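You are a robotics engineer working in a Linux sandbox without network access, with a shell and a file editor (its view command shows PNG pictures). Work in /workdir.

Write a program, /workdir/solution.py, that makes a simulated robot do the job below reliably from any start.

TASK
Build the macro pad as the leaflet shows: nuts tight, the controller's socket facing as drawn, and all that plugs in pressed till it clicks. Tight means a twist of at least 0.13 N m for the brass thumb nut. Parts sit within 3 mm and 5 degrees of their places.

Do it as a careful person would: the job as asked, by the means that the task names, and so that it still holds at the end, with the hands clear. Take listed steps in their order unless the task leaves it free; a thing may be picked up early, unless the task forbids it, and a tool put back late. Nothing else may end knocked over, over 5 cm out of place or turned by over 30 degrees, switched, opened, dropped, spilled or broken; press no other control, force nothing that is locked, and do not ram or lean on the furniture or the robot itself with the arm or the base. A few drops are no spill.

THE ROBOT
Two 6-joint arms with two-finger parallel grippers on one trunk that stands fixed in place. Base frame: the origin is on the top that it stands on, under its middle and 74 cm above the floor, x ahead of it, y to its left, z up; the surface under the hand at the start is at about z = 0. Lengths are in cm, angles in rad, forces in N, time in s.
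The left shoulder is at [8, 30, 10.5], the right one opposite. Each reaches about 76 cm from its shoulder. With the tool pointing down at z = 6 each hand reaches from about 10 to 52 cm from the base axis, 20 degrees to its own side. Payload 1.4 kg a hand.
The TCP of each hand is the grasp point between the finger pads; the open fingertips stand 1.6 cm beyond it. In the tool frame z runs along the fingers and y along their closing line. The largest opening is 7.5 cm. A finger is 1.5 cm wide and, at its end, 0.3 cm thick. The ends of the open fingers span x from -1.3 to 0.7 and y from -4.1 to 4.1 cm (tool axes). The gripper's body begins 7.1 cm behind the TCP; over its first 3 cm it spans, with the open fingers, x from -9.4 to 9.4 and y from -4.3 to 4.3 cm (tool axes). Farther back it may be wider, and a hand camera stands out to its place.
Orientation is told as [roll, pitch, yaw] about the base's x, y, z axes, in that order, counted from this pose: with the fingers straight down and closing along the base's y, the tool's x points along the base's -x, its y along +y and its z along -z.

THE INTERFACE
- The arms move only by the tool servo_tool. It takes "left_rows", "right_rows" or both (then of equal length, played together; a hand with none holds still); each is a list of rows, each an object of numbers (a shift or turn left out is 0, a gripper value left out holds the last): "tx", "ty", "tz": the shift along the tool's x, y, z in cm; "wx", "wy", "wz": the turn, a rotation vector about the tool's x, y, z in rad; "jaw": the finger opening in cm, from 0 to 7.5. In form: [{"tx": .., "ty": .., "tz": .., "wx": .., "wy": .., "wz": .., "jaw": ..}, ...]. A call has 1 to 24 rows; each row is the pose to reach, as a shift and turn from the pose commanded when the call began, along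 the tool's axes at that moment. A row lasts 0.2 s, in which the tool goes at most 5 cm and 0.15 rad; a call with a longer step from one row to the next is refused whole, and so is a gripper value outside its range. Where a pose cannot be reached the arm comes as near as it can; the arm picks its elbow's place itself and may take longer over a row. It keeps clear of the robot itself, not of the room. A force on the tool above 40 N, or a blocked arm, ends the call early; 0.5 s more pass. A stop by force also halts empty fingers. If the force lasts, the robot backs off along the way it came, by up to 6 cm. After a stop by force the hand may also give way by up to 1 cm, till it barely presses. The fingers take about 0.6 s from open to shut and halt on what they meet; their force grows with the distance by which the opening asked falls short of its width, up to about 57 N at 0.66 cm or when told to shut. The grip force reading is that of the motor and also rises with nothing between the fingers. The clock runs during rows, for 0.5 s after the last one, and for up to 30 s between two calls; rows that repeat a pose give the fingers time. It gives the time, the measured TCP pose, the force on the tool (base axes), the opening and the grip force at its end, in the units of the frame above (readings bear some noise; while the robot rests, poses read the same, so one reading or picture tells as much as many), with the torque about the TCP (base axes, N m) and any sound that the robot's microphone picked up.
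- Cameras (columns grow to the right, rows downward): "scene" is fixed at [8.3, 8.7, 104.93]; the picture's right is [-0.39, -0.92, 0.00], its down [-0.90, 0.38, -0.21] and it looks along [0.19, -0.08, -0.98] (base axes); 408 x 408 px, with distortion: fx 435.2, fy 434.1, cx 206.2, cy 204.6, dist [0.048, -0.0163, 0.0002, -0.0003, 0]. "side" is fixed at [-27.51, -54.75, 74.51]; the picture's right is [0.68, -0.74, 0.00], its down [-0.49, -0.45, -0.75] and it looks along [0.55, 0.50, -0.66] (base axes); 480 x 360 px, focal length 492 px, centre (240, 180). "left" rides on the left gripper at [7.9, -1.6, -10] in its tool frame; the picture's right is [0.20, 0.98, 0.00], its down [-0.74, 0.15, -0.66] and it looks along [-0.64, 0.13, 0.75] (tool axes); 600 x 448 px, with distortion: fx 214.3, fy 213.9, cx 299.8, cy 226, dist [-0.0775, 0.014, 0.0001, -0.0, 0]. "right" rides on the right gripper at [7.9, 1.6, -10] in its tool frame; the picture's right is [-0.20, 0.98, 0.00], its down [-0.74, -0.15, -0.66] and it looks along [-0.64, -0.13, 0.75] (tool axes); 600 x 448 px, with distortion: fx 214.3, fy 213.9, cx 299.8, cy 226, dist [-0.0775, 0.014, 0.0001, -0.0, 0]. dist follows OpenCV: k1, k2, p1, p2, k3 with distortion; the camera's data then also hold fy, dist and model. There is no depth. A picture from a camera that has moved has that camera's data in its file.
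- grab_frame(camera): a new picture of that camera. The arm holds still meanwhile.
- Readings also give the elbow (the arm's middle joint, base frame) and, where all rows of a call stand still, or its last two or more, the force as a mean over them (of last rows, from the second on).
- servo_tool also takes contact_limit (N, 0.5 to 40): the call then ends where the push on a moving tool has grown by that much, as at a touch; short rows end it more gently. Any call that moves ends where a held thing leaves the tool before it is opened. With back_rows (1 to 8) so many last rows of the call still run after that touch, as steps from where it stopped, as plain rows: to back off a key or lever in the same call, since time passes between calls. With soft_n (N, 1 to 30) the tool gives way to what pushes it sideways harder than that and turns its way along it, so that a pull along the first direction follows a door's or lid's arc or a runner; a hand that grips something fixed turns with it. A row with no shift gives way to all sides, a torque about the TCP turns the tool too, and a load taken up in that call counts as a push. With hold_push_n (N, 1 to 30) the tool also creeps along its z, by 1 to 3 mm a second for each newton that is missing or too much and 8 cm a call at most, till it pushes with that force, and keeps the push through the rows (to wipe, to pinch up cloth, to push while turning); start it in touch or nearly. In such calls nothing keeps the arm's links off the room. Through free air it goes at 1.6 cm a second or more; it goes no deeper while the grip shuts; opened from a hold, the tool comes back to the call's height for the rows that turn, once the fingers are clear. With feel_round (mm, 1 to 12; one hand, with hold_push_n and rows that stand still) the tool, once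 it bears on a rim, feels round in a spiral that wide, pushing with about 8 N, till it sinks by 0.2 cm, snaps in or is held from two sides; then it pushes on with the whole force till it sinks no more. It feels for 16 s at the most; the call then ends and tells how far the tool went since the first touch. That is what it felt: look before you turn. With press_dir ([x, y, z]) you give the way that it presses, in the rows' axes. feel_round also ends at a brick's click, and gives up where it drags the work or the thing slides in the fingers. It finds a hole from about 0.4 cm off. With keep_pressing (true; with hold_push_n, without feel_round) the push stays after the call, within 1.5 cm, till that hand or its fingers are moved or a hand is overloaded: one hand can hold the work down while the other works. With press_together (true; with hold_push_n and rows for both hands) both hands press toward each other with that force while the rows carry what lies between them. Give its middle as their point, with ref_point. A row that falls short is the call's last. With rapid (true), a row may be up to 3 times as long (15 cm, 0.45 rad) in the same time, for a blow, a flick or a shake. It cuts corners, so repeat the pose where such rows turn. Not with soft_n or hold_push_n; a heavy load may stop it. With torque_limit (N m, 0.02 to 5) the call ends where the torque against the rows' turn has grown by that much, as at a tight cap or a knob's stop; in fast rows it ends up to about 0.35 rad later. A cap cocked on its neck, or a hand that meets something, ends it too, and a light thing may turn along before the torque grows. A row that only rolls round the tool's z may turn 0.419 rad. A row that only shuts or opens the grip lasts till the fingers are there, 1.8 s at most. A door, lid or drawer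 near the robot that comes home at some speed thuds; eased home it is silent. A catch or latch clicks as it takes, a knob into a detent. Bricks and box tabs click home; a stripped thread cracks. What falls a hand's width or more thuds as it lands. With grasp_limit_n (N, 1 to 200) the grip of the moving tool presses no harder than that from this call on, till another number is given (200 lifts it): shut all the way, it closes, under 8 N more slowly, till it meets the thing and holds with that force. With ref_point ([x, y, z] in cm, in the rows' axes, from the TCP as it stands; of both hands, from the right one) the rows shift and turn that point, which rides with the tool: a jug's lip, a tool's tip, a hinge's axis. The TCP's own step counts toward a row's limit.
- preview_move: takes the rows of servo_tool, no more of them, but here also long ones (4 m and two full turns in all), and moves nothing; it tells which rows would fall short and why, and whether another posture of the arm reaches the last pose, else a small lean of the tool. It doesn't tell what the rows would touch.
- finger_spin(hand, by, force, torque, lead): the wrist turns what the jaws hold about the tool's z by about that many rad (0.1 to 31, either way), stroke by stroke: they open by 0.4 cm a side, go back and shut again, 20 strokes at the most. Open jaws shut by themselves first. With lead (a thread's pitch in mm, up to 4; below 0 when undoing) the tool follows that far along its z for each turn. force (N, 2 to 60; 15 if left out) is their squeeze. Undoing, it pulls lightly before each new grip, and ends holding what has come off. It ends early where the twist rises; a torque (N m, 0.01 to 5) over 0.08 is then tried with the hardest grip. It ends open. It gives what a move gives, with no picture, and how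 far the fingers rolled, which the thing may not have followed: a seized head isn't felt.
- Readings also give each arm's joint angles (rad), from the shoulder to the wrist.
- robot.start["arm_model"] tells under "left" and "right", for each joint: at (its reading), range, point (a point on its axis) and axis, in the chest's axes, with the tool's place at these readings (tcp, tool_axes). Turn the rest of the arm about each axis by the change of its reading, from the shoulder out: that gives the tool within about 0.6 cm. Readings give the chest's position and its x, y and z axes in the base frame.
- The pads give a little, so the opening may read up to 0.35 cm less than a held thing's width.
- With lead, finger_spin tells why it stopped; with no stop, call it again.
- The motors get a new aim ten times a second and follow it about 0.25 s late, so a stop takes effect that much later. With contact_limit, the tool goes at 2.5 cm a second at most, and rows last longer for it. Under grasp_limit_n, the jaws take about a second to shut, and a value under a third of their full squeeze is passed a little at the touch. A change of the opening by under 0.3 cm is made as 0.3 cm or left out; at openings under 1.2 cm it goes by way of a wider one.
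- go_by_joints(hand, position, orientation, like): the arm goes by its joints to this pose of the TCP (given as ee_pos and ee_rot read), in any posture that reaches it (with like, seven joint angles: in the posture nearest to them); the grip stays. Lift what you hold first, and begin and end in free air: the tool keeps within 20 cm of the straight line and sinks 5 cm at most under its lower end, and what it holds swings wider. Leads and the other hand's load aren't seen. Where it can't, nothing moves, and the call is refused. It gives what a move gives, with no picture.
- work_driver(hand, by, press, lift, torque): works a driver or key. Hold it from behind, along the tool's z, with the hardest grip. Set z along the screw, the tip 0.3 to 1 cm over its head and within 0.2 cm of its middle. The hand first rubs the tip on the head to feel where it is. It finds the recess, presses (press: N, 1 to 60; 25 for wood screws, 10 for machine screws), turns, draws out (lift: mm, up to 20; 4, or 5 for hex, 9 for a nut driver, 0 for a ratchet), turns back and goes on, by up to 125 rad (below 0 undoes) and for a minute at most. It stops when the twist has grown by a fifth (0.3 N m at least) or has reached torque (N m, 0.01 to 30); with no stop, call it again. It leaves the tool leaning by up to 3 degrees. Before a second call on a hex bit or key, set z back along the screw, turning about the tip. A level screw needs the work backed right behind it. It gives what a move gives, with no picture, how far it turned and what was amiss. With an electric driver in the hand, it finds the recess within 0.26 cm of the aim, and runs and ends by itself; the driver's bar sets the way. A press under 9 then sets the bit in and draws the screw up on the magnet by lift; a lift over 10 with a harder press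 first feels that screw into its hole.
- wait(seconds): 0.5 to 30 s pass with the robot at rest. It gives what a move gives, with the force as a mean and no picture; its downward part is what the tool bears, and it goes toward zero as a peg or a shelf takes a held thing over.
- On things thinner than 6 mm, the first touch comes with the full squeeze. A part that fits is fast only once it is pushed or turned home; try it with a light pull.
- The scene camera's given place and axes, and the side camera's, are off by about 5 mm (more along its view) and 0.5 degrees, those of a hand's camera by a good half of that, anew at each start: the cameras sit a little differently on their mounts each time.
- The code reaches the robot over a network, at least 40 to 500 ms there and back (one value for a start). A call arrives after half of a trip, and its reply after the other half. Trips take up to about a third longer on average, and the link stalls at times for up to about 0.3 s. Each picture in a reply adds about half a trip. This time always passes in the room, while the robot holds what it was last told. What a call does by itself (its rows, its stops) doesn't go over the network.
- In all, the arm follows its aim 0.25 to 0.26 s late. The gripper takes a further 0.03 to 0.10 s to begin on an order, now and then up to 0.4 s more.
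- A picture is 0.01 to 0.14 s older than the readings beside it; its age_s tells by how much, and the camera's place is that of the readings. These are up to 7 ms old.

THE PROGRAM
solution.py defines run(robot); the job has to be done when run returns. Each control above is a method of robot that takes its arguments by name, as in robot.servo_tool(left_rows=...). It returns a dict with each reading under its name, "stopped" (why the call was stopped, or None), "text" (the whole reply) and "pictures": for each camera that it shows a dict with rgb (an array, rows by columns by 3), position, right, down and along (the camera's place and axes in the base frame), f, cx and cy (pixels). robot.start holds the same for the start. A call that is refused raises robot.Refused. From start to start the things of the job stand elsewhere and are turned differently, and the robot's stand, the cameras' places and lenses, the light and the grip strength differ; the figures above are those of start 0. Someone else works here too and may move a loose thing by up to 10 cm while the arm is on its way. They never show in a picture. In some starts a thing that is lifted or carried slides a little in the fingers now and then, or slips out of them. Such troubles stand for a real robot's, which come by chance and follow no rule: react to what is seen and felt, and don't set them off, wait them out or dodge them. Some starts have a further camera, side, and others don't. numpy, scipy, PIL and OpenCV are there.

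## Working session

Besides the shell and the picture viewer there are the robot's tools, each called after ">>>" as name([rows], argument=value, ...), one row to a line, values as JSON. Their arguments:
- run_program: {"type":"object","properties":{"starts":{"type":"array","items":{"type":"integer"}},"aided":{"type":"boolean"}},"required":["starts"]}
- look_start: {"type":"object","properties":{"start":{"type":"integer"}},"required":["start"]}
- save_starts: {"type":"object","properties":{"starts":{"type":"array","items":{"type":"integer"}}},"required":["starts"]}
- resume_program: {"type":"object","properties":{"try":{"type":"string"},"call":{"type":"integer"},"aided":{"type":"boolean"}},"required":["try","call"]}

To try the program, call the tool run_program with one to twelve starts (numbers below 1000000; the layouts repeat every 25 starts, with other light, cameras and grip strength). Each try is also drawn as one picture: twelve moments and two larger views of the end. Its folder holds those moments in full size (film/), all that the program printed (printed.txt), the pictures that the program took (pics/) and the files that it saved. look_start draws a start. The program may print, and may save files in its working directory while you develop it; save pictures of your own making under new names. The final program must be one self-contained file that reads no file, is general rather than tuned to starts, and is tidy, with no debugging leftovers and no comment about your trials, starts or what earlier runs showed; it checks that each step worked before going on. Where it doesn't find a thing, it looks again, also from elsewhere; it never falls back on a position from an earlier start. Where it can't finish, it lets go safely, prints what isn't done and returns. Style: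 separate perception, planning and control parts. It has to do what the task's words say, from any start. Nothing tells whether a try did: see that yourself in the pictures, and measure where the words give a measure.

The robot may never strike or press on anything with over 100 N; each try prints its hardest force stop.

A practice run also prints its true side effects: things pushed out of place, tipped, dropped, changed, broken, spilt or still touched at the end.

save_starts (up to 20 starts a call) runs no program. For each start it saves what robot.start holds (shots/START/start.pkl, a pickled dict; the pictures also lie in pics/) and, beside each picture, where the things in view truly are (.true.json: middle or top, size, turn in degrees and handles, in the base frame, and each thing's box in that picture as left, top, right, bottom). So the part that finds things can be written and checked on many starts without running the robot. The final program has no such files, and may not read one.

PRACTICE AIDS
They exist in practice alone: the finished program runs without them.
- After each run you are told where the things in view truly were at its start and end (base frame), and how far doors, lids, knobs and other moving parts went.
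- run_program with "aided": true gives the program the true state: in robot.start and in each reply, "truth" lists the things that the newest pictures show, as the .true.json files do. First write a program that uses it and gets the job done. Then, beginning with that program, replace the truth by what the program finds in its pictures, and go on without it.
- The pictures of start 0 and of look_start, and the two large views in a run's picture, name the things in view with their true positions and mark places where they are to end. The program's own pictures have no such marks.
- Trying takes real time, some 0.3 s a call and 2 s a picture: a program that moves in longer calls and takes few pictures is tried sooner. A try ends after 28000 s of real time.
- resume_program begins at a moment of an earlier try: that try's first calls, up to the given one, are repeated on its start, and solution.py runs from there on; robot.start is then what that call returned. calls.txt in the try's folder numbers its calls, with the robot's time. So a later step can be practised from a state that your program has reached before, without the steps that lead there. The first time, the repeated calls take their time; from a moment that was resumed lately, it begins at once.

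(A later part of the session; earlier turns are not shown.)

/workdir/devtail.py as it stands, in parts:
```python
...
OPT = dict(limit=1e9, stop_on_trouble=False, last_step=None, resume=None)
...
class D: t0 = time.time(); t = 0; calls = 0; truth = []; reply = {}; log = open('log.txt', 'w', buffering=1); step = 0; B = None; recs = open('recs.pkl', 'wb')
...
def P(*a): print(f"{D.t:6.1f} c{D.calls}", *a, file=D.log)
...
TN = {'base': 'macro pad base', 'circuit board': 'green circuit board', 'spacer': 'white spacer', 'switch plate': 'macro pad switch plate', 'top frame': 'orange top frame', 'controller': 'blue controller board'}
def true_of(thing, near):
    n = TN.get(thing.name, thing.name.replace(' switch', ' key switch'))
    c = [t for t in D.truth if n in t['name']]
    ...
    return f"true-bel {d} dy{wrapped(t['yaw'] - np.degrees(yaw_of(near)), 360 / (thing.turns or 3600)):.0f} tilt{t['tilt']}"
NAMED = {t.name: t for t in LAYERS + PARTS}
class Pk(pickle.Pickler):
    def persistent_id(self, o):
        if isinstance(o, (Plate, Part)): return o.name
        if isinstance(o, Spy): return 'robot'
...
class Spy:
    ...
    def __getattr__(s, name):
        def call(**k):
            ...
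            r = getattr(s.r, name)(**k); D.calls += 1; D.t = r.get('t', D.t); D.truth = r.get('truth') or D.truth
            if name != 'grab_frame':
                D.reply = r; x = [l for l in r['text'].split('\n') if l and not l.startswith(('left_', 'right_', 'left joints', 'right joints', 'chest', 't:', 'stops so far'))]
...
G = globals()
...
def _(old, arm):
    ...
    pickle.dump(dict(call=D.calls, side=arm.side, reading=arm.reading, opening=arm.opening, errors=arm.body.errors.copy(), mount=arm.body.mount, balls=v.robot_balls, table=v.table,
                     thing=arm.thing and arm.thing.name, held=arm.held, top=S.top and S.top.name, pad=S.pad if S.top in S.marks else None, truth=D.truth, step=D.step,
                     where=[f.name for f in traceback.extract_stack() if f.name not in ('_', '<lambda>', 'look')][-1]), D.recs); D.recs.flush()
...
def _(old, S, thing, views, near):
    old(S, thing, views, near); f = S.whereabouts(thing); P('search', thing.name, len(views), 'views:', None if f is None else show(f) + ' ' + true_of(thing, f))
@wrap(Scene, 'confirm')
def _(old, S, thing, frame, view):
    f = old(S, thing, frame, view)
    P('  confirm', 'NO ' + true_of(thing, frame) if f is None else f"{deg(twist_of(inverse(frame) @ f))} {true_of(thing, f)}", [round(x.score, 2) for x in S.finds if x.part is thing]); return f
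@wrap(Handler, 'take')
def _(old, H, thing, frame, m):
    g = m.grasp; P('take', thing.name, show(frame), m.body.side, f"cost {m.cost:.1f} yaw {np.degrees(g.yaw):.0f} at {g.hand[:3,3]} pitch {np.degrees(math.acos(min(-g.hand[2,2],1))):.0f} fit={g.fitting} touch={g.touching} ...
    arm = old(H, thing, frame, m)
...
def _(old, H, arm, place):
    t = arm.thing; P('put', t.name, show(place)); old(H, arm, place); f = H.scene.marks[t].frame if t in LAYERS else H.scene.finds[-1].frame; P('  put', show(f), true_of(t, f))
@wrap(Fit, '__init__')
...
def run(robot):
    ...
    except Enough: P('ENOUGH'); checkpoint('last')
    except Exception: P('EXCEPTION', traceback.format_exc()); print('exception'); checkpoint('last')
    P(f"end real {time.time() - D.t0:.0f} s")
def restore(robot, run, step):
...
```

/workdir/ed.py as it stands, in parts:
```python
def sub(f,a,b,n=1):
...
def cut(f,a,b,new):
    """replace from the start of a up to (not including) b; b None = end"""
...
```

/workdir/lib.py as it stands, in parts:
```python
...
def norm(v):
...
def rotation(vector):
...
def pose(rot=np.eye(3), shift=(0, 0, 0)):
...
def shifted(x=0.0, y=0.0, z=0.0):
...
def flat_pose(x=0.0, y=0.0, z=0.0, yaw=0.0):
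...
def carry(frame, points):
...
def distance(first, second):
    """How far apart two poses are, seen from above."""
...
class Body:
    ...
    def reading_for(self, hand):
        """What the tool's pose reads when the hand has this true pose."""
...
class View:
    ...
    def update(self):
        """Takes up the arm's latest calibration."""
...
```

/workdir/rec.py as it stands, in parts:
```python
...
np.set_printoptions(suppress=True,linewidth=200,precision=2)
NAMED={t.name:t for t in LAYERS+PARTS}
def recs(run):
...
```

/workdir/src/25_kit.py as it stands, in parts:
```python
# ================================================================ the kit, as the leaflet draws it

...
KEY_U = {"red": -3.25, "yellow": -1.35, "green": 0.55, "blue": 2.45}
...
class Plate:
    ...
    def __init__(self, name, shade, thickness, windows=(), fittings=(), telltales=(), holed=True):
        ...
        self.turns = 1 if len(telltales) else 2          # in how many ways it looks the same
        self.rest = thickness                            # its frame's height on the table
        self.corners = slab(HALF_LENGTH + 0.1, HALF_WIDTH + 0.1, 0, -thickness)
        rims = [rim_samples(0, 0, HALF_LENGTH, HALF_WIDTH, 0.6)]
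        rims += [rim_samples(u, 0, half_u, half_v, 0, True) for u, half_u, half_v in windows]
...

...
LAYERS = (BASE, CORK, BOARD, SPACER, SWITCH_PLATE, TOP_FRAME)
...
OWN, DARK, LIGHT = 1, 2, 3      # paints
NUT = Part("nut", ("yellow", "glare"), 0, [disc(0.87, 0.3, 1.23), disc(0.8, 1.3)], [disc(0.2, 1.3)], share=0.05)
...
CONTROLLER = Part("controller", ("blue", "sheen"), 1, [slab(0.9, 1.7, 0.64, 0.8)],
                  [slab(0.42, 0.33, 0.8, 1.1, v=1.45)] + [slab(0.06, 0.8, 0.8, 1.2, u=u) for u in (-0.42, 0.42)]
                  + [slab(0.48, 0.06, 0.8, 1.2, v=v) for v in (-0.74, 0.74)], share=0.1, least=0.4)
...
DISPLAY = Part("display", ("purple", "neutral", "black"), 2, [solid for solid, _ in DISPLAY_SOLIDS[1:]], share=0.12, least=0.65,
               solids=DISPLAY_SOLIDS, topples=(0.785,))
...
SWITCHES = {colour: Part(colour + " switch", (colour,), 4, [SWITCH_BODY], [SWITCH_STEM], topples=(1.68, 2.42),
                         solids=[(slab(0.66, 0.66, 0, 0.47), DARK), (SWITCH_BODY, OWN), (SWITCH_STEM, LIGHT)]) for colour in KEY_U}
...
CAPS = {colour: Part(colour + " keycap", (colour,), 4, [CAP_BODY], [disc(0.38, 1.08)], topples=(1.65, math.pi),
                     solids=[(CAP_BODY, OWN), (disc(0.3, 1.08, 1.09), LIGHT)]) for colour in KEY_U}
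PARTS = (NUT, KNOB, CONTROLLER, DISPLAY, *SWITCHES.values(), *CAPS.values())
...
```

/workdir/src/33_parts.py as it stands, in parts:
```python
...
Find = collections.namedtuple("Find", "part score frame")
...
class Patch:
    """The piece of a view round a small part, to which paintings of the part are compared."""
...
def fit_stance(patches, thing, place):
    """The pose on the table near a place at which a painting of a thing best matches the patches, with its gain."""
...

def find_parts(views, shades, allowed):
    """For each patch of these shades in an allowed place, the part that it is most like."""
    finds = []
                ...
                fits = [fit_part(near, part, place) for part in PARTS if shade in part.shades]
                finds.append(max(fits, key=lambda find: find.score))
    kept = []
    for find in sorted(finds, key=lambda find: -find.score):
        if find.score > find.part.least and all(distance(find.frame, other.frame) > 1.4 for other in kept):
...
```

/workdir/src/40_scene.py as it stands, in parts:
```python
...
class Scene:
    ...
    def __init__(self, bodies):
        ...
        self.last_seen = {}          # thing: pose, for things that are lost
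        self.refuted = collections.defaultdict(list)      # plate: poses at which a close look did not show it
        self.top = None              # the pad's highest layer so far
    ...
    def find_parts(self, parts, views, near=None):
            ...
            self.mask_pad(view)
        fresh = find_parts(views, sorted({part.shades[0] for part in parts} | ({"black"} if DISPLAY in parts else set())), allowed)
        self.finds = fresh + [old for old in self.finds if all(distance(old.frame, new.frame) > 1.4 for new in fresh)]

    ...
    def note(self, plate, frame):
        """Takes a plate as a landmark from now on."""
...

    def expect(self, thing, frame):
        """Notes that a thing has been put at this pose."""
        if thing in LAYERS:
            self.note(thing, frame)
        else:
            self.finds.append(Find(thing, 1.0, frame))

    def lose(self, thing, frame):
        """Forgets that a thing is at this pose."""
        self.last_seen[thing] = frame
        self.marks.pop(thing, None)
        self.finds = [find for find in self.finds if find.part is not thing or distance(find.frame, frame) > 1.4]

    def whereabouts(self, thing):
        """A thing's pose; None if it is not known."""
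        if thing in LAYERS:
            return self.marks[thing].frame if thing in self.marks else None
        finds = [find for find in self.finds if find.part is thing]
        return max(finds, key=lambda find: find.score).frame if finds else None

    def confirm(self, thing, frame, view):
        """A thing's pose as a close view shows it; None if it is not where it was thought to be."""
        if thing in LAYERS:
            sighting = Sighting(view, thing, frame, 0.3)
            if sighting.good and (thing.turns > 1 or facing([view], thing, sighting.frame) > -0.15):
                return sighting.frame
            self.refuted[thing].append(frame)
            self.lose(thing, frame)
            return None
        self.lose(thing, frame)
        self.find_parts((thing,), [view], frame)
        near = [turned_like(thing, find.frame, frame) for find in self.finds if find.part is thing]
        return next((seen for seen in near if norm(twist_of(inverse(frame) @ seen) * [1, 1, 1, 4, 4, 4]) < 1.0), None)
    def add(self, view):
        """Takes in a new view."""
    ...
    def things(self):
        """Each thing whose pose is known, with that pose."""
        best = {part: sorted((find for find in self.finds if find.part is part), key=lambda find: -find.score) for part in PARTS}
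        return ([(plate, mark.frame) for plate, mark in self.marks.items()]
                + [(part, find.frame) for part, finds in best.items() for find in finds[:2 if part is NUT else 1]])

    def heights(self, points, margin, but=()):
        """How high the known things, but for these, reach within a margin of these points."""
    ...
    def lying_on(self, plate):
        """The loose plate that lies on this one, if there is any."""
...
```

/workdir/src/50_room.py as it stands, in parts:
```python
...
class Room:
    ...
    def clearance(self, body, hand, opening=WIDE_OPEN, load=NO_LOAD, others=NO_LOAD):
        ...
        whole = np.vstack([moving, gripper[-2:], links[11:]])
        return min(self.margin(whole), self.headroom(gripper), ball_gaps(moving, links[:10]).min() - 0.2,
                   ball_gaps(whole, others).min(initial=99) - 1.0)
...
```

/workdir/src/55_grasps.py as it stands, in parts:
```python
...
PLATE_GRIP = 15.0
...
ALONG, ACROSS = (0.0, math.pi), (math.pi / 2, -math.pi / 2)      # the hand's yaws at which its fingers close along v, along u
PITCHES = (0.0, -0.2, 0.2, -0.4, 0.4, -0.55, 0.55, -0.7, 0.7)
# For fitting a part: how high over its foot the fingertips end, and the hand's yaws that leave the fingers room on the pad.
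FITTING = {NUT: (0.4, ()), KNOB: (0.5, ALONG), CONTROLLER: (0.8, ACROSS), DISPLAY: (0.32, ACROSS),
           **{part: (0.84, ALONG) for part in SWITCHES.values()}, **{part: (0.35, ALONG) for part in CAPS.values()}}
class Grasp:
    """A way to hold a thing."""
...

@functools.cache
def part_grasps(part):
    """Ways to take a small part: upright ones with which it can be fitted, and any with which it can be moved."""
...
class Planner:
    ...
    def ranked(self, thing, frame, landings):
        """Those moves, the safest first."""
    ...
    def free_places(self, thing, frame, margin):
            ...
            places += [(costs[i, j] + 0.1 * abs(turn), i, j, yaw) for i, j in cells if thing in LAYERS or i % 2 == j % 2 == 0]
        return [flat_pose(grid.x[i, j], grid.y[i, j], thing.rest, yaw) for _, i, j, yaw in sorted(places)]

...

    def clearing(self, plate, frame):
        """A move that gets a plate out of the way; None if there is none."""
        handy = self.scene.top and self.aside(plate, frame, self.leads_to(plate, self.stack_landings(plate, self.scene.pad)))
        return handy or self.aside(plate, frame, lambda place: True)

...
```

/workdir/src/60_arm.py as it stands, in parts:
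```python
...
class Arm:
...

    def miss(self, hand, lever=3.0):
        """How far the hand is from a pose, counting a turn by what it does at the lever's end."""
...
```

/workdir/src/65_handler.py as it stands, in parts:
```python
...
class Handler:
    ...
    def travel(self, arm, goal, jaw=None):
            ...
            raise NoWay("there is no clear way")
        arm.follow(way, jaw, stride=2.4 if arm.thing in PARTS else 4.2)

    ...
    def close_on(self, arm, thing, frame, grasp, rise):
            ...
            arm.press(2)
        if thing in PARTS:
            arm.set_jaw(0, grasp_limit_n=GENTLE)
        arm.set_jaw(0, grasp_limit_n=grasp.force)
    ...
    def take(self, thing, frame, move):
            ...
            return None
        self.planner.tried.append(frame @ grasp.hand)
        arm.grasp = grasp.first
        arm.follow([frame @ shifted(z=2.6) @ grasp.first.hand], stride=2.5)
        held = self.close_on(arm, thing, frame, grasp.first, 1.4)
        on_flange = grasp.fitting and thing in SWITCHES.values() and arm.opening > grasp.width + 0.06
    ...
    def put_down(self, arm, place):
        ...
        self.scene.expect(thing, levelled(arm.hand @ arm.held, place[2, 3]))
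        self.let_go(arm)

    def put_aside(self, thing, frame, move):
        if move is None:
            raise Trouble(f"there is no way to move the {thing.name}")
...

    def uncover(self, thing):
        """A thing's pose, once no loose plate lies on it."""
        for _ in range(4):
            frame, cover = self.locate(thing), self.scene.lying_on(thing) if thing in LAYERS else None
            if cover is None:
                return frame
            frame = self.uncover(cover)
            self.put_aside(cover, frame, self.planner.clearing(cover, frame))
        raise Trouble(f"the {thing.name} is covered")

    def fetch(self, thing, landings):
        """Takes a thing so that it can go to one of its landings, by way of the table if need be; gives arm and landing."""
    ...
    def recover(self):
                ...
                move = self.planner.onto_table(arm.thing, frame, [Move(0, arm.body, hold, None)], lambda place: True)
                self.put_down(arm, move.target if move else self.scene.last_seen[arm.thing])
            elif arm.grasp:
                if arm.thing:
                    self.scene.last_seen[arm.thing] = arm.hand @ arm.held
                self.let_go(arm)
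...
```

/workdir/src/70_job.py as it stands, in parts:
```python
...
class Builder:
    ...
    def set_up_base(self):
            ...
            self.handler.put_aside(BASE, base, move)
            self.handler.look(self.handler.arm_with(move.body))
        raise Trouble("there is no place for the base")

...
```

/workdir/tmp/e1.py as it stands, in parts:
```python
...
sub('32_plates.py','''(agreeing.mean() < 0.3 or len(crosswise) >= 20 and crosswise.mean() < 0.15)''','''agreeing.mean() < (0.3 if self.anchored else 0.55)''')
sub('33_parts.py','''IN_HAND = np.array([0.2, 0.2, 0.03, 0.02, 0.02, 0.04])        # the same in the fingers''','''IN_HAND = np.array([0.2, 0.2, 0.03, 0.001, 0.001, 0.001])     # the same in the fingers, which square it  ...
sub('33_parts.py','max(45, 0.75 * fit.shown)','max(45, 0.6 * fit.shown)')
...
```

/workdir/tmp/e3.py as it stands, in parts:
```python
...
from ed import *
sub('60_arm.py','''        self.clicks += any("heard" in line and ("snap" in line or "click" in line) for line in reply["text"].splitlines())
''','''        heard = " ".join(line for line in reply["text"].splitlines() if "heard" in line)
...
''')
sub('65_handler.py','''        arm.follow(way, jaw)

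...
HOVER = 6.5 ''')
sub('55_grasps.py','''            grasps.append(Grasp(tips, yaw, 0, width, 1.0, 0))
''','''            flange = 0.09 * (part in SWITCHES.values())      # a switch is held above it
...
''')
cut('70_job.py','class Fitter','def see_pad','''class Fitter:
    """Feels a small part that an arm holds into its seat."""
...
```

```bash
cd /workdir; python3 - <<'E'
from ed import *
sub('25_kit.py', "        self.rest = thickness                            # its frame's height on the table\n", "        self.rest = thickness                            # its frame's height on the table\n        self.whole, self.toppled, self.righting = self, [], np.eye(4)\n")
sub('33_parts.py', "def find_parts(views, shades, allowed):\n    \"\"\"For each patch of these shades in an allowed place, the part that it is most like.\"\"\"", '''def find_toppled(views, part, place):
    """How a part lies at a place if it has toppled there; None if it has not."""
    patches = [Patch(view, part.shades[0], place) for view in views]
    upright = max(fit_stance(patches, other, place)[0] for other in PARTS if other.solids and other.shades == part.shades)
    gain, frame, form = max(((*fit_stance(patches, form, place), form) for form in part.toppled), key=lambda fit: fit[0])
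    return Find(form, 0.8, frame) if gain > max(0.4, upright * (1.1 if part is DISPLAY else 0.92)) else None


def find_parts(views, shades, allowed, unsteady):
    """For each patch of these shades in an allowed place, the part that it is most like; unsteady parts may have toppled."""''')
sub('33_parts.py', '''                finds.append(max(fits, key=lambda find: find.score))
''', '''                finds.append(max(fits, key=lambda find: find.score))
                finds += filter(None, (find_toppled(near, part, place) for part in unsteady if shade == part.shades[0]))
''')
sub('33_parts.py', "sorted(finds, key=lambda find: -find.score):", "sorted(finds, key=lambda find: (find.part in PARTS, -find.score)):")
sub('40_scene.py', "        self.refuted = ", "        self.unsteady = set()        # parts that may have toppled\n        self.refuted = ")
sub('40_scene.py', '''        fresh = find_parts(views, sorted({part.shades[0] for part in parts} | ({"black"} if DISPLAY in parts else set())), allowed)
''', '''        shades = sorted({part.shades[0] for part in parts} | ({"black"} if DISPLAY in parts else set()))
        fresh = find_parts(views, shades, allowed, [part for part in parts if part.toppled and part in self.unsteady])
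''')
cut('40_scene.py', "    def expect(", "    def confirm(", '''    def expect(self, thing, frame):
        """Notes that a thing has been put at this pose; one that may topple has to be looked at again."""
        self.last_seen[thing.whole] = frame
        if thing in LAYERS:
            self.note(thing, frame)
        elif not thing.whole.toppled:
            self.finds.append(Find(thing, 1.0, frame))

    def lose(self, thing, frame):
        """Forgets that a thing is at this pose."""
        self.last_seen[thing.whole] = frame
        self.marks.pop(thing, None)
        self.finds = [find for find in self.finds if find.part.whole is not thing.whole or distance(find.frame, frame) > 1.4]

    def finds_of(self, part):
        """What looks like a part, upright or toppled, the likeliest first."""
        return sorted((find for find in self.finds if find.part.whole is part), key=lambda find: -find.score)

    def whereabouts(self, thing):
        """A thing's pose; None if it is not known."""
        if thing in LAYERS:
            return self.marks[thing].frame if thing in self.marks else None
        return next((find.frame for find in self.finds_of(thing)), None)

    def hindrance(self, thing):
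        """What has to be moved before a thing can be taken: a plate that lies on it, or its own toppled form; or None."""
        if thing in LAYERS:
            return self.lying_on(thing)
        form = self.finds_of(thing)[0].part
        return None if form is thing else form

''')
sub('40_scene.py', "        self.find_parts((thing,), [view], frame)\n", "        self.unsteady |= {thing} & {DISPLAY}\n        self.find_parts((thing.whole,), [view], frame)\n")
cut('40_scene.py', "        best = {part: sorted(", "    def heights(", '''        return ([(plate, mark.frame) for plate, mark in self.marks.items()]
                + [(find.part, find.frame) for part in PARTS for find in self.finds_of(part)[:2 if part is NUT else 1]])

''')
sub('55_grasps.py', "DISPLAY: (0.32, ACROSS)", "DISPLAY: (0.4, ALONG)")
cut('55_grasps.py', "@functools.cache\ndef part_grasps", "# ======", '''def righting_grasps(form):
    """Ways to take a toppled part: with the hand leaning one way, so that it leans the other way once the part is righted."""
    grasps, body = [], next(carry(form.lie, solid) for solid, paint in form.solids if paint == OWN)
    for yaw, extra in itertools.product(ALONG, (0, 0.12, -0.12, 0.25, -0.25)):
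        lean = form.roll / 2 + extra
        tips = (body.min(0) + body.max(0)) / 2 - 0.2 * np.array([math.sin(lean), 0, math.cos(lean)])
        tips[2] = max(tips[2], 0.15 + 0.6 * math.sin(lean))
        grasps.append(Grasp(tips, yaw, lean * math.cos(yaw), 2 * form.half_sizes[1] - 0.12, 1.1, 6 * abs(extra) - 3 * lean, fitting=False))
    return grasps


@functools.cache
def part_grasps(part):
    """Ways to take a small part: upright ones with which it can be fitted, and any with which it can be moved."""
    if part not in PARTS:
        return righting_grasps(part)
    grasps, tips = [], [0, 0, FITTING[part][0]]
    for yaw in ALONG + ACROSS if part.turns else np.arange(-11, 13) * math.pi / 12:
        width = 2 * part.half_sizes[0 if yaw in ACROSS else 1] - 0.12
        tippy = part is DISPLAY and yaw in ACROSS      # it stands on a narrow plug, and a push from the side topples it
        if part is CONTROLLER and yaw in ACROSS:       # by the header on its board
            grasps.append(Grasp(tips, yaw, 0, 0.89, 0.5, 0, touching=True, first=Grasp([0, 0, 0.35], yaw, 0, width, 1.0, 0, PLATE_GRIP)))
        elif part is not CONTROLLER and not tippy:
            flange = 0.09 * (part in SWITCHES.values())      # a switch is held above it
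            grasps.append(Grasp(tips, yaw, 0, width - flange, 1.0 + flange, 0))
        sides = [(yaw, width - 0.07, 4.0) if tippy else (yaw, width, 0.3 * width)]
        sides += [(yaw + math.pi / 4, 1.38 * width, 2.0)] * (part.turns == 4)      # or by two corners
        grasps += [Grasp([0, 0, 0.3 + 0.55 * abs(pitch) - 0.3 * abs(pitch) * (part is DISPLAY and not tippy) * 0], turn, pitch, span, 1.1, cost, fitting=False)
                   for turn, span, cost in sides for pitch in PITCHES]
    return grasps


''')
sub('55_grasps.py', " - 0.3 * abs(pitch) * (part is DISPLAY and not tippy) * 0]", "]")
sub('55_grasps.py', "return [flat_pose(grid.x[i, j], grid.y[i, j], thing.rest, yaw) for", "return [flat_pose(grid.x[i, j], grid.y[i, j], thing.rest, yaw) @ thing.righting for")
sub('50_room.py', "links[:10]).min() - 0.2,", "links[:10]).min() - 0.5,")
sub('60_arm.py', "    def miss(self", '''    def may_follow(self, hands):
        """Whether the robot's own check finds the arm clear of the robot on the way through these poses."""
        rows = [self._row(self.body.reading_for(hand), None) for hand in hands]
        return "robot's body" not in self.robot.preview_move(**{self.side + "_rows": rows})["text"]

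    def miss(self''')
sub('65_handler.py', "arm.thing in PARTS else 4.2", "isinstance(arm.thing, Part) else 4.2")
sub('65_handler.py', "        if thing in PARTS:\n            arm.set_jaw(0, grasp_limit_n=GENTLE)", "        if thing not in LAYERS:\n            arm.set_jaw(0, grasp_limit_n=GENTLE)")
sub('65_handler.py', '''        self.planner.tried.append(frame @ grasp.hand)
        arm.grasp = grasp.first
        arm.follow([frame @ shifted(z=2.6) @ grasp.first.hand], stride=2.5)
''', '''        descent = [frame @ shifted(z=height) @ grasp.first.hand for height in (2.6, 1.4, 0)]
        if not arm.may_follow(descent):
            self.planner.tried += [frame @ grasp.hand] * 3
            return None
        self.planner.tried.append(frame @ grasp.hand)
        self.scene.unsteady.add(thing.whole)
        arm.grasp = grasp.first
        arm.follow(descent[:1], stride=2.5)
''')
cut('65_handler.py', "    def uncover(", "    def fetch(", '''    def uncover(self, thing):
        """A thing's pose, once it is upright and no loose plate lies on it."""
        for _ in range(6):
            frame, hindrance = self.locate(thing), self.scene.hindrance(thing)
            if hindrance is None:
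                return frame
            frame = self.uncover(hindrance) if thing in LAYERS else frame
            self.put_aside(hindrance, frame, self.planner.clearing(hindrance, frame))
        raise Trouble(f"the {thing.name} is not free to be taken")

''')
sub('55_grasps.py', '''    def clearing(self, plate, frame):
        """A move that gets a plate out of the way; None if there is none."""
        handy = self.scene.top and self.aside(plate, frame, self.leads_to(plate, self.stack_landings(plate, self.scene.pad)))
        return handy or self.aside(plate, frame, lambda place: True)''', '''    def clearing(self, thing, frame):
        """A move that gets a plate out of the way, or rights a toppled part; None if there is none."""
        stacked = thing in LAYERS and self.scene.top
        handy = stacked and self.aside(thing, frame, self.leads_to(thing, self.stack_landings(thing, self.scene.pad)))
        return handy or self.aside(thing, frame, lambda place: True)''')
sub('65_handler.py', "else self.scene.last_seen[arm.thing])", "else self.scene.last_seen[arm.thing.whole])")
sub('65_handler.py', "self.scene.last_seen[arm.thing] = ", "self.scene.last_seen[arm.thing.whole] = ")
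sub('65_handler.py', "        self.let_go(arm)\n\n    def put_aside", "        self.let_go(arm)\n        self.look(arm)\n\n    def put_aside")
sub('70_job.py', "            self.handler.look(self.handler.arm_with(move.body))\n", "")
s=open('/workdir/devtail.py').read()
s=s.replace("NAMED = {t.name: t for t in LAYERS + PARTS}", "NAMED = {t.name: t for t in LAYERS + PARTS}\nNAMED.update({f'{p.name}#{i}': t for p in PARTS for i, t in enumerate(p.toppled)}); KEYS = {t: k for k, t in NAMED.items()}")
s=s.replace("if isinstance(o, (Plate, Part)): return o.name","if isinstance(o, (Plate, Part)): return KEYS[o]")
s=s.replace("P('take', thing.name,","P('take', KEYS[thing],").replace("thing=arm.thing and arm.thing.name","thing=arm.thing and KEYS[arm.thing]")
s=s.replace("f = H.scene.marks[t].frame if t in LAYERS else H.scene.finds[-1].frame;","f = H.scene.last_seen[t.whole];")
s=s.replace("[round(x.score, 2) for x in S.finds if x.part is thing]","[f'{KEYS[x.part][-2:]} {x.score:.2f}' for x in S.finds if x.part.whole is thing.whole]")
s=s.replace("P('search', thing.name, len(views),","P('search', KEYS[S.finds_of(thing)[0].part] if S.finds_of(thing) else thing.name, len(views),")
s=s.replace("            if name != 'grab_frame':","            if name == 'preview_move':\n                if 'every row' not in r['text']: P('   preview', r['text'])\n            elif name != 'grab_frame':")
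open('/workdir/devtail.py','w').write(s)
s=open('/workdir/rec.py').read().replace("NAMED={t.name:t for t in LAYERS+PARTS}","NAMED={t.name:t for t in LAYERS+PARTS}; NAMED.update({f'{p.name}#{i}': t for p in PARTS for i, t in enumerate(p.toppled)})"); open('/workdir/rec.py','w').write(s)
E
cat > tmp/exp4.py <<'E'
def run(robot):
  spy = Spy(robot); start = int(os.getcwd().split('start')[-1].split('/')[0]); OPT['limit'] = 700
  try:
    D.B = B = Builder(spy); H = B.handler; H.survey(); S = B.scene
    def tilt(part):
        n = TN.get(part.name, part.name.replace(' switch', ' key switch')); return [(t['centre'], t['tilt']) for t in D.truth if n in t['name']]
    near = [p for p in PARTS if S.whereabouts(p) is not None and min(norm(S.whereabouts(p)[:2, 3] - a.body.chain.foot) for a in H.arms) < 10.5]
    for part in near:
        for _ in range(5):
            try:
                H.recover(); f = H.locate(part)
                if min(norm(f[:2, 3] - a.body.chain.foot) for a in H.arms) > 12: P('NEAR OK', part.name); break
                H.put_aside(part, f, B.planner.aside(part, f, lambda p: True))
            except Trouble: pass
    rng = np.random.default_rng(start); cs = list(KEY_U); rng.shuffle(cs)
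    for part, ang in [(DISPLAY, .6), (SWITCHES[cs[0]], 1.25), (CAPS[cs[1]], 1.25), (DISPLAY, .6), (SWITCHES[cs[2]], 1.25), (CAPS[cs[3]], 1.25)]:
        try:
            H.recover(); f = S.whereabouts(part)
            if f is None: continue
            gs = [Grasp([0, 0, .3 + .3 * ang], y, s * ang / 2, 2 * part.half_sizes[1] - .12, 1.1, 0, fitting=False) for y in ALONG for s in (1, -1)]
            old = G['part_grasps']; G['part_grasps'] = lambda p: gs
            try: ms = B.planner.ranked(part, f, lambda b, g: [(0, None)])
            finally: G['part_grasps'] = old
            if not ms or ms[0].cost > 4.5: continue
            m = ms[0]; s = np.sign(m.grasp.hand[0, 2]); part.righting = shifted(z=.75) @ pose(rotation([0, s * ang, 0])) @ shifted(z=-.55)
            try: m = B.planner.onto_table(part, f, [m], lambda p: True)
            finally: part.righting = np.eye(4)
            if m is None: continue
            H.put_aside(part, f, m); P('TIPPED', part.name, tilt(part))
            f = H.uncover(part); P('RIGHTED', part.name, tilt(part))
        except Trouble: pass
  except BaseException: P('EXCEPTION', traceback.format_exc()[-600:])
  finally: P('end real', time.time() - D.t0)
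E
./mkexp.sh < tmp/exp4.py
```

```text
(no output)
```

>>> run_program(starts=[4,7,9,10,16,21], aided=true)

```text
start 4: the program ran to its end; ended at 471 s after 321 calls; force stops 0; side effects: none; picture: runs/040_start4/film.png
truly, at the start (base frame, cm): macro pad base middle [24.2, -38.0, 1.6], turned -90.0 degrees; cork sheet middle [38.3, -38.7, 1.3], turned -87.0 degrees; green circuit board middle [26.6, -66.8, 2.3], turned -19.0 degrees; white spacer middle [39.6, -61.5, 1.3], turned -90.0 degrees; macro pad switch plate middle [23.9, -14.7, 1.4], turned -87.0 degrees; orange top frame middle [37.2, -15.1, 1.4], turned -80.0 degrees; brass thumb nut middle [31.6, -41.9, 0.7], turned -157.0 degrees; brass thumb nut middle [44.9, -15.4, 0.7], turned -163.0 degrees; blue controller board middle [33.2, -54.4, 0.6], turned -173.0 degrees; small display middle [45.6, -55.7, 0.5], turned 35.0 degrees; red key switch middle [17.0, -40.1, 0.8], turned -153.0 degrees; yellow key switch middle [12.0, -56.3, 0.8], turned 144.0 degrees; green key switch middle [13.6, -48.8, 0.8], turned -49.0 degrees; blue key switch middle [31.0, -30.1, 0.8], turned 64.0 degrees; red keycap middle [10.5, -20.4, 0.6], turned 30.0 degrees; green keycap middle [15.9, -5.5, 0.6], turned -137.0 degrees
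truly, at the end (base frame, cm): macro pad base middle [24.2, -38.0, 1.6], turned -90.0 degrees; cork sheet middle [38.3, -38.7, 1.3], turned -87.0 degrees; green circuit board middle [26.6, -66.8, 2.3], turned -19.0 degrees; white spacer middle [39.6, -61.5, 1.3], turned -90.0 degrees; macro pad switch plate middle [24.4, -15.0, 1.4], turned -83.0 degrees; orange top frame middle [37.3, -15.1, 1.4], turned -80.0 degrees; brass thumb nut middle [31.6, -41.9, 0.7], turned -157.0 degrees; brass thumb nut middle [44.9, -15.4, 0.7], turned -163.0 degrees; blue controller board middle [33.2, -54.4, 0.6], turned -173.0 degrees; small display middle [5.9, -58.8, 0.5], turned 3.0 degrees; red key switch middle [17.0, -40.1, 0.8], turned -153.0 degrees; yellow key switch middle [8.1, -52.8, 0.8], turned 144.0 degrees; green key switch middle [13.6, -48.8, 0.8], turned -49.0 degrees; blue key switch middle [16.1, -16.8, 0.8], turned 95.0 degrees; red keycap middle [11.8, -13.0, 0.6], turned 26.0 degrees; green keycap middle [15.9, -5.5, 0.6], turned -137.0 degrees

start 7: the program ran to its end; ended at 370 s after 246 calls; force stops 0; side effects: none; picture: runs/040_start7/film.png
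truly, at the start (base frame, cm): macro pad base middle [28.7, -27.2, 1.6], turned -83.0 degrees; cork sheet middle [38.0, -27.3, 1.3], turned -93.0 degrees; green circuit board middle [37.6, -33.5, 2.5], turned -91.0 degrees; white spacer middle [37.0, -50.9, 0.8], turned -91.0 degrees; macro pad switch plate middle [24.2, -4.5, 1.4], turned -90.0 degrees; orange top frame middle [38.1, -4.9, 1.4], turned -96.0 degrees; brass thumb nut middle [43.7, -54.4, 0.7], turned -132.0 degrees; brass thumb nut middle [31.4, -9.6, 0.7], turned -31.0 degrees; blue controller board middle [2.8, -12.7, 0.6], turned 81.0 degrees; small display middle [45.2, -61.0, 0.5], turned 131.0 degrees; red key switch middle [20.2, -51.2, 0.8], turned 171.0 degrees; yellow key switch middle [14.6, -36.5, 0.8], turned 48.0 degrees; green key switch middle [44.5, -43.0, 0.8], turned -89.0 degrees; blue key switch middle [29.3, -57.5, 0.8], turned -174.0 degrees; red keycap middle [19.4, -37.2, 0.6], turned 79.0 degrees; yellow keycap middle [44.2, -21.1, 0.6], turned -15.0 degrees
truly, at the end (base frame, cm): macro pad base middle [28.7, -27.2, 1.6], turned -83.0 degrees; cork sheet middle [38.0, -27.3, 1.3], turned -93.0 degrees; green circuit board middle [37.6, -33.5, 2.5], turned -91.0 degrees; white spacer middle [37.0, -50.9, 0.8], turned -91.0 degrees; macro pad switch plate middle [24.1, -4.6, 1.4], turned -90.0 degrees; orange top frame middle [38.1, -4.9, 1.4], turned -96.0 degrees; brass thumb nut middle [43.7, -54.4, 0.7], turned -132.0 degrees; brass thumb nut middle [31.4, -9.6, 0.7], turned -31.0 degrees; blue controller board middle [2.8, -12.7, 0.6], turned 81.0 degrees; small display middle [16.0, -53.6, 0.5], turned -167.0 degrees; red key switch middle [10.2, -51.9, 0.8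], turned 72.0 degrees; yellow key switch middle [20.2, -51.9, 0.8], turned 18.0 degrees; green key switch middle [44.5, -43.0, 0.8], turned -89.0 degrees; blue key switch middle [29.3, -57.5, 0.8], turned -174.0 degrees; red keycap middle [19.4, -37.2, 0.6], turned 79.0 degrees; yellow keycap middle [44.2, -21.1, 0.6], turned -15.0 degrees

start 9: the program ran to its end; ended at 415 s after 251 calls; force stops 0; side effects: none; picture: runs/040_start9/film.png
truly, at the start (base frame, cm): macro pad base middle [24.2, -18.0, 1.6], turned -90.0 degrees; cork sheet middle [39.8, -17.6, 1.3], turned -91.0 degrees; green circuit board middle [37.4, -19.9, 2.5], turned 109.0 degrees; white spacer middle [39.6, -41.5, 1.3], turned -90.0 degrees; macro pad switch plate middle [24.2, 5.5, 1.4], turned -90.0 degrees; orange top frame middle [38.2, 5.0, 1.4], turned -86.0 degrees; brass thumb nut middle [21.2, -43.6, 0.7], turned 13.0 degrees; brass thumb nut middle [30.1, 3.8, 0.7], turned -62.0 degrees; blue controller board middle [31.8, -28.3, 0.6], turned -65.0 degrees; small display middle [38.4, 5.9, 0.5], turned -51.0 degrees; red key switch middle [12.0, -25.6, 0.8], turned 17.0 degrees; yellow key switch middle [44.8, -39.3, 0.8], turned -175.0 degrees; green key switch middle [30.1, -5.8, 0.8], turned -156.0 degrees; blue key switch middle [13.7, -36.4, 0.8], turned 95.0 degrees; red keycap middle [13.8, -8.4, 0.6], turned -76.0 degrees; yellow keycap middle [13.0, 3.0, 0.6], turned 78.0 degrees
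truly, at the end (base frame, cm): macro pad base middle [24.2, -18.0, 1.6], turned -90.0 degrees; cork sheet middle [39.8, -17.6, 1.3], turned -91.0 degrees; green circuit board middle [37.4, -19.9, 2.5], turned 109.0 degrees; white spacer middle [39.6, -41.5, 1.3], turned -90.0 degrees; macro pad switch plate middle [24.2, 5.8, 1.4], turned -89.0 degrees; orange top frame middle [38.2, 5.0, 1.4], turned -86.0 degrees; brass thumb nut middle [21.2, -43.6, 0.7], turned 13.0 degrees; brass thumb nut middle [32.1, -5.3, 0.9], turned -85.0 degrees; blue controller board middle [31.8, -28.3, 0.6], turned -65.0 degrees; small display middle [38.4, 5.9, 0.5], turned -51.0 degrees; red key switch middle [18.4, -31.7, 0.8], turned 35.0 degrees; yellow key switch middle [44.8, -39.3, 0.8], turned -175.0 degrees; green key switch middle [10.5, -14.9, 0.8], turned 172.0 degrees; blue key switch middle [13.7, -36.4, 0.8], turned 95.0 degrees; red keycap middle [15.7, -7.2, 0.6], turned -82.0 degrees; yellow keycap middle [16.3, 13.0, 0.8], turned -98.0 degrees

start 10: the program ran to its end; ended at 462 s after 293 calls; force stops 0; side effects: none; picture: runs/040_start10/film.png
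truly, at the start (base frame, cm): macro pad base middle [24.6, -29.7, 1.6], turned -88.0 degrees; cork sheet middle [39.6, -28.0, 1.3], turned -90.0 degrees; green circuit board middle [15.7, -50.1, 2.0], turned 38.0 degrees; white spacer middle [39.6, -51.5, 1.3], turned -90.0 degrees; macro pad switch plate middle [22.6, -7.4, 1.4], turned -90.0 degrees; orange top frame middle [41.7, -4.9, 1.4], turned -106.0 degrees; brass thumb nut middle [47.2, -50.2, 0.7], turned 61.0 degrees; brass thumb nut middle [3.6, -9.4, 0.7], turned -62.0 degrees; small display middle [32.3, -54.8, 0.5], turned 84.0 degrees; red key switch middle [18.2, -22.0, 0.8], turned -158.0 degrees; yellow key switch middle [32.5, -32.1, 0.8], turned 124.0 degrees; green key switch middle [30.2, -41.1, 0.8], turned 73.0 degrees; blue key switch middle [14.7, -29.3, 0.8], turned -179.0 degrees; red keycap middle [33.9, -36.7, 0.6], turned -78.0 degrees; yellow keycap middle [30.9, -27.5, 0.6], turned -95.0 degrees; green keycap middle [28.8, -16.6, 0.6], turned 100.0 degrees
truly, at the end (base frame, cm): macro pad base middle [24.6, -29.7, 1.6], turned -88.0 degrees; cork sheet middle [39.5, -28.2, 1.3], turned -94.0 degrees; green circuit board middle [15.7, -50.1, 2.0], turned 38.0 degrees; white spacer middle [40.6, -51.9, 1.3], turned -82.0 degrees; macro pad switch plate middle [22.6, -7.4, 1.4], turned -90.0 degrees; orange top frame middle [41.7, -4.9, 1.4], turned -106.0 degrees; brass thumb nut middle [47.2, -50.2, 0.7], turned 61.0 degrees; brass thumb nut middle [3.6, -9.4, 0.7], turned -62.0 degrees; blue controller board middle [17.0, -47.0, 0.6], turned 9.0 degrees; red key switch middle [18.2, -22.0, 0.8], turned -158.0 degrees; yellow key switch middle [32.7, -47.5, 0.8], turned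 121.0 degrees; green key switch middle [29.9, -44.1, 0.8], turned 134.0 degrees; blue key switch middle [32.1, -21.8, 0.8], turned -179.0 degrees; red keycap middle [32.4, -33.4, 0.6], turned -169.0 degrees; yellow keycap middle [30.9, -27.5, 0.6], turned -95.0 degrees; green keycap middle [28.8, -16.6, 0.6], turned 100.0 degrees

start 16: the program ran to its end; ended at 214 s after 141 calls; force stops 0; side effects: none; picture: runs/040_start16/film.png
truly, at the start (base frame, cm): macro pad base middle [25.3, -46.3, 1.6], turned -77.0 degrees; cork sheet middle [39.9, -43.4, 1.3], turned -88.0 degrees; green circuit board middle [27.9, -65.9, 2.2], turned 32.0 degrees; white spacer middle [39.6, -66.5, 1.3], turned -90.0 degrees; macro pad switch plate middle [23.5, -18.8, 1.4], turned -93.0 degrees; orange top frame middle [39.5, -19.0, 1.4], turned -90.0 degrees; brass thumb nut middle [46.6, -74.4, 0.7], turned -123.0 degrees; brass thumb nut middle [13.4, -32.0, 0.7], turned -125.0 degrees; blue controller board middle [32.8, -23.4, 0.6], turned 52.0 degrees; small display middle [50.1, -69.1, 0.5], turned -96.0 degrees; red key switch middle [14.1, -63.7, 0.8], turned 30.0 degrees; yellow key switch middle [13.9, -76.9, 0.8], turned 58.0 degrees; green key switch middle [33.6, -28.6, 0.8], turned 74.0 degrees; blue key switch middle [19.7, -32.8, 0.8], turned 59.0 degrees; red keycap middle [47.3, -31.7, 0.6], turned 42.0 degrees; yellow keycap middle [43.9, -21.0, 0.6], turned -5.0 degrees
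truly, at the end (base frame, cm): macro pad base middle [25.2, -46.2, 1.6], turned -77.0 degrees; cork sheet middle [40.0, -43.3, 1.3], turned -83.0 degrees; green circuit board middle [27.9, -65.9, 2.2], turned 32.0 degrees; white spacer middle [39.6, -66.5, 1.3], turned -90.0 degrees; macro pad switch plate middle [23.5, -18.8, 1.4], turned -93.0 degrees; orange top frame middle [39.5, -19.0, 1.4], turned -90.0 degrees; brass thumb nut middle [46.6, -74.4, 0.7], turned -123.0 degrees; brass thumb nut middle [30.2, -33.9, 0.7], turned -125.0 degrees; blue controller board middle [32.8, -23.4, 0.6], turned 52.0 degrees; small display middle [50.1, -69.1, 0.5], turned -96.0 degrees; red key switch middle [14.1, -63.7, 0.8], turned 30.0 degrees; yellow key switch middle [13.9, -76.9, 0.8], turned 58.0 degrees; green key switch middle [33.6, -28.6, 0.8], turned 74.0 degrees; blue key switch middle [19.7, -32.8, 0.8], turned 59.0 degrees; red keycap middle [20.0, -55.9, 0.8], turned 129.0 degrees; yellow keycap middle [43.9, -21.0, 0.6], turned -5.0 degrees

start 21: the program ran to its end; ended at 392 s after 241 calls; force stops 0; side effects: none; picture: runs/040_start21/film.png
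truly, at the start (base frame, cm): macro pad base middle [25.5, -19.4, 1.6], turned -87.0 degrees; cork sheet middle [39.6, -18.0, 1.3], turned -90.0 degrees; green circuit board middle [21.1, -43.8, 1.9], turned 165.0 degrees; white spacer middle [39.6, -41.5, 1.3], turned -90.0 degrees; macro pad switch plate middle [25.4, 4.6, 1.4], turned -89.0 degrees; orange top frame middle [39.6, 5.5, 1.4], turned -90.0 degrees; brass thumb nut middle [34.1, -23.3, 0.7], turned -158.0 degrees; brass thumb nut middle [33.1, 3.8, 0.7], turned -16.0 degrees; blue controller board middle [32.6, -13.4, 0.6], turned -61.0 degrees; small display middle [14.9, 2.3, 0.5], turned -166.0 degrees; red key switch middle [15.5, -35.1, 0.8], turned 61.0 degrees; yellow key switch middle [15.3, -26.3, 0.8], turned -47.0 degrees; green key switch middle [21.2, -39.0, 0.8], turned -122.0 degrees; blue key switch middle [28.2, -34.7, 0.8], turned 118.0 degrees; red keycap middle [11.0, -17.0, 0.6], turned -77.0 degrees; yellow keycap middle [53.8, 9.7, 0.6], turned -60.0 degrees
truly, at the end (base frame, cm): macro pad base middle [25.5, -19.4, 1.6], turned -87.0 degrees; cork sheet middle [40.1, -18.5, 1.3], turned -91.0 degrees; green circuit board middle [21.1, -43.8, 1.9], turned 165.0 degrees; white spacer middle [39.7, -41.7, 1.3], turned -90.0 degrees; macro pad switch plate middle [25.4, 4.6, 1.4], turned -89.0 degrees; orange top frame middle [39.6, 5.5, 1.4], turned -90.0 degrees; brass thumb nut middle [34.1, -23.3, 0.7], turned -158.0 degrees; brass thumb nut middle [33.1, 3.8, 0.7], turned -16.0 degrees; blue controller board middle [32.6, -13.4, 0.6], turned -61.0 degrees; small display middle [18.2, -2.9, 0.5], turned -165.0 degrees; red key switch middle [32.0, -30.9, 0.8],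 turned 61.0 degrees; yellow key switch middle [18.0, -16.9, 0.8], turned -47.0 degrees; green key switch middle [21.2, -39.0, 0.8], turned -122.0 degrees; blue key switch middle [15.9, -12.9, 0.8], turned 112.0 degrees; red keycap middle [11.0, -17.0, 0.6], turned -77.0 degrees; yellow keycap middle [53.8, 9.7, 0.6], turned -60.0 degrees
```

```bash
cd /workdir; for d in runs/040*; do echo $d; grep -E "TIPPED|RIGHTED|NEAR|TROUBLE|EXCEP|preview|take .*#" $d/log.txt | cut -c1-130 | sed -E 's/^ *[0-9.]* //; s/(take [a-z #0-9]*).*/\1/; s/(preview).*(row [0-9]).*/\1 \2/' | tr '\n' '|' ; echo; done
```

```text
runs/040_start10
c54 NEAR OK blue switch|c75 TIPPED display [([32.1, -50.0, 0.5], 45)]|c75 take display#0 |c96 RIGHTED display [([32.2, -56.1, 0.5], 0)]|c119 TIPPED green switch [([32.3, -47.8, 0.8], 74)]|c119 take green switch#0 |c140 RIGHTED green switch [([30.2, -43.9, 0.8], 0)]|c158 TIPPED blue keycap []|c158 take blue keycap#1 |c183 RIGHTED blue keycap []|c208 TIPPED display [([30.1, -52.1, 0.5], 45)]|c208 take display#0 |c231 RIGHTED display [([32.0, -57.7, 0.5], 0)]|c248 TIPPED yellow switch [([32.7, -47.5, 0.8], 97)]|c248 take yellow switch#0 |c254 take yellow switch#0 |c256 take yellow switch#0 |c262 take yellow switch#0 |c264 take yellow switch#0 |c270 take yellow switch#0 |c272 TROUBLE the yellow switch is not free to be taken ['_run_module_as_main', '_run_code', '<module>', 'uncover']|c293 TIPPED red keycap [([32.4, -33.4, 0.6], 180)]|c293 TROUBLE there is no way to move the red keycap ['_run_module_as_main', '_run_code', '<module>', 'uncover', 'put_aside'|
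runs/040_start16
c52 NEAR OK nut|c70 TIPPED red keycap [([33.2, -40.9, 0.6], 180)]|c70 take red keycap#1 |c91 TROUBLE there is no way to move the red keycap ['_run_module_as_main', '_run_code', '<module>', 'uncover', 'put_aside']|c100 TROUBLE something beside the blue switch is in the fingers' way ['_run_code', '<module>', 'put_aside', 'take', 'close_|c121 TIPPED green keycap []|c121 take green keycap#1 |c141 TROUBLE there is no way to move the green keycap ['_run_module_as_main', '_run_code', '<module>', 'uncover', 'put_asid|
runs/040_start21
c55 NEAR OK yellow switch|c78 TIPPED display [([18.0, 6.9, 0.5], 45)]|c78 take display#0 |c98 RIGHTED display [([18.2, -2.9, 0.5], 0)]|c117 TIPPED red switch [([31.8, -39.1, 0.8], 74)]|c117 take red switch#0 |c137 RIGHTED red switch [([32.0, -30.9, 0.8], 0)]|c158 TIPPED display [([18.1, 5.1, 0.5], 45)]|c158 take display#0 |c181 RIGHTED display [([18.2, -2.9, 0.5], 0)]|c201 TIPPED blue switch [([32.3, -36.5, 0.8], 74)]|c201 take blue switch#0 |c221 RIGHTED blue switch [([15.9, -12.9, 0.8], 0)]|c241 TIPPED green keycap []|c241 TROUBLE there is no way to move the green keycap ['_run_module_as_main', '_run_code', '<module>', 'uncover', 'put_asid|
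runs/040_start4
c37    preview row 1|c40    preview row 1|c43    preview row 1|c73    preview row 1|c92 NEAR OK red keycap|c114 TIPPED display [([31.8, -60.8, 0.5], 45)]|c114 take display#0 |c136 RIGHTED display [([19.9, -50.8, 0.5], 0)]|c157 TIPPED blue switch [([32.0, -24.5, 0.8], 74)]|c157 take blue switch#0 |c174 RIGHTED blue switch [([16.1, -16.8, 0.8], 0)]|c197 TIPPED red keycap [([11.4, -14.0, 0.6], 180)]|c197 take red keycap#1 |c199 take red keycap#1 |c220 take red keycap#0 |c241 RIGHTED red keycap [([11.8, -13.0, 0.6], 0)]|c261 TIPPED display [([7.8, -52.5, 0.5], 45)]|c261 take display#0 |c283 RIGHTED display [([5.9, -58.8, 0.5], 0)]|c300 TIPPED yellow switch [([8.1, -52.8, 0.8], 74)]|c300 take yellow switch#0 |c302 take yellow switch#0 |c308 take yellow switch#0 |c314 take yellow switch#0 |c320 take yellow switch#0 |c321 EXCEPTION                          ~^^^^^^^^^^^^^^|
runs/040_start7
c58 TIPPED display [([28.2, -51.8, 0.5], 45)]|c58 take display#0 |c79 RIGHTED display [([16.0, -53.6, 0.5], 0)]|c98 TIPPED red switch [([16.0, -47.7, 0.8], 74)]|c98 take red switch#0 |c119 RIGHTED red switch [([10.2, -51.9, 0.8], 0)]|c144 TIPPED green keycap []|c144 take green keycap#1 |c167 take green keycap#0 |c171 take green keycap#0 |c173 take green keycap#1 |c175 take green keycap#0 |c177 take green keycap#0 |c179 TROUBLE the green keycap is not free to be taken ['_run_module_as_main', '_run_code', '<module>', 'uncover']|c182 TIPPED display [([16.0, -53.6, 0.5], 0)]|c182 RIGHTED display [([16.0, -53.6, 0.5], 0)]|c206 TIPPED yellow switch [([19.8, -41.8, 0.8], 74)]|c206 take yellow switch#0 |c226 RIGHTED yellow switch [([20.2, -51.9, 0.8], 0)]|c246 TIPPED blue keycap []|c246 RIGHTED blue keycap []|
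runs/040_start9
c41    preview row 1|c54 TROUBLE the arm did not get there ['_run_code', '<module>', 'put_aside', 'take', 'follow']|c62 NEAR OK red switch|c65    preview row 2|c68    preview row 3|c71    preview row 1|c74    preview row 1|c78    preview row 1|c99 TIPPED red keycap [([16.9, -13.0, 0.8], 108)]|c99 take red keycap#0 |c109 take red keycap#0 |c134 RIGHTED red keycap [([15.7, -7.2, 0.6], 0)]|c153 TIPPED green switch [([16.8, -13.1, 0.8], 74)]|c153 take green switch#0 |c180 RIGHTED green switch [([10.5, -14.9, 0.8], 0)]|c205 TIPPED yellow keycap [([17.8, 8.1, 0.6], 180)]|c205 take yellow keycap#1 |c209 take yellow keycap#1 |c211 take yellow keycap#1 |c229 take yellow keycap#1 |c231 take yellow keycap#1 |c251 TROUBLE there is no way to move the yellow keycap ['_run_module_as_main', '_run_code', '<module>', 'uncover', 'put_asi|
```

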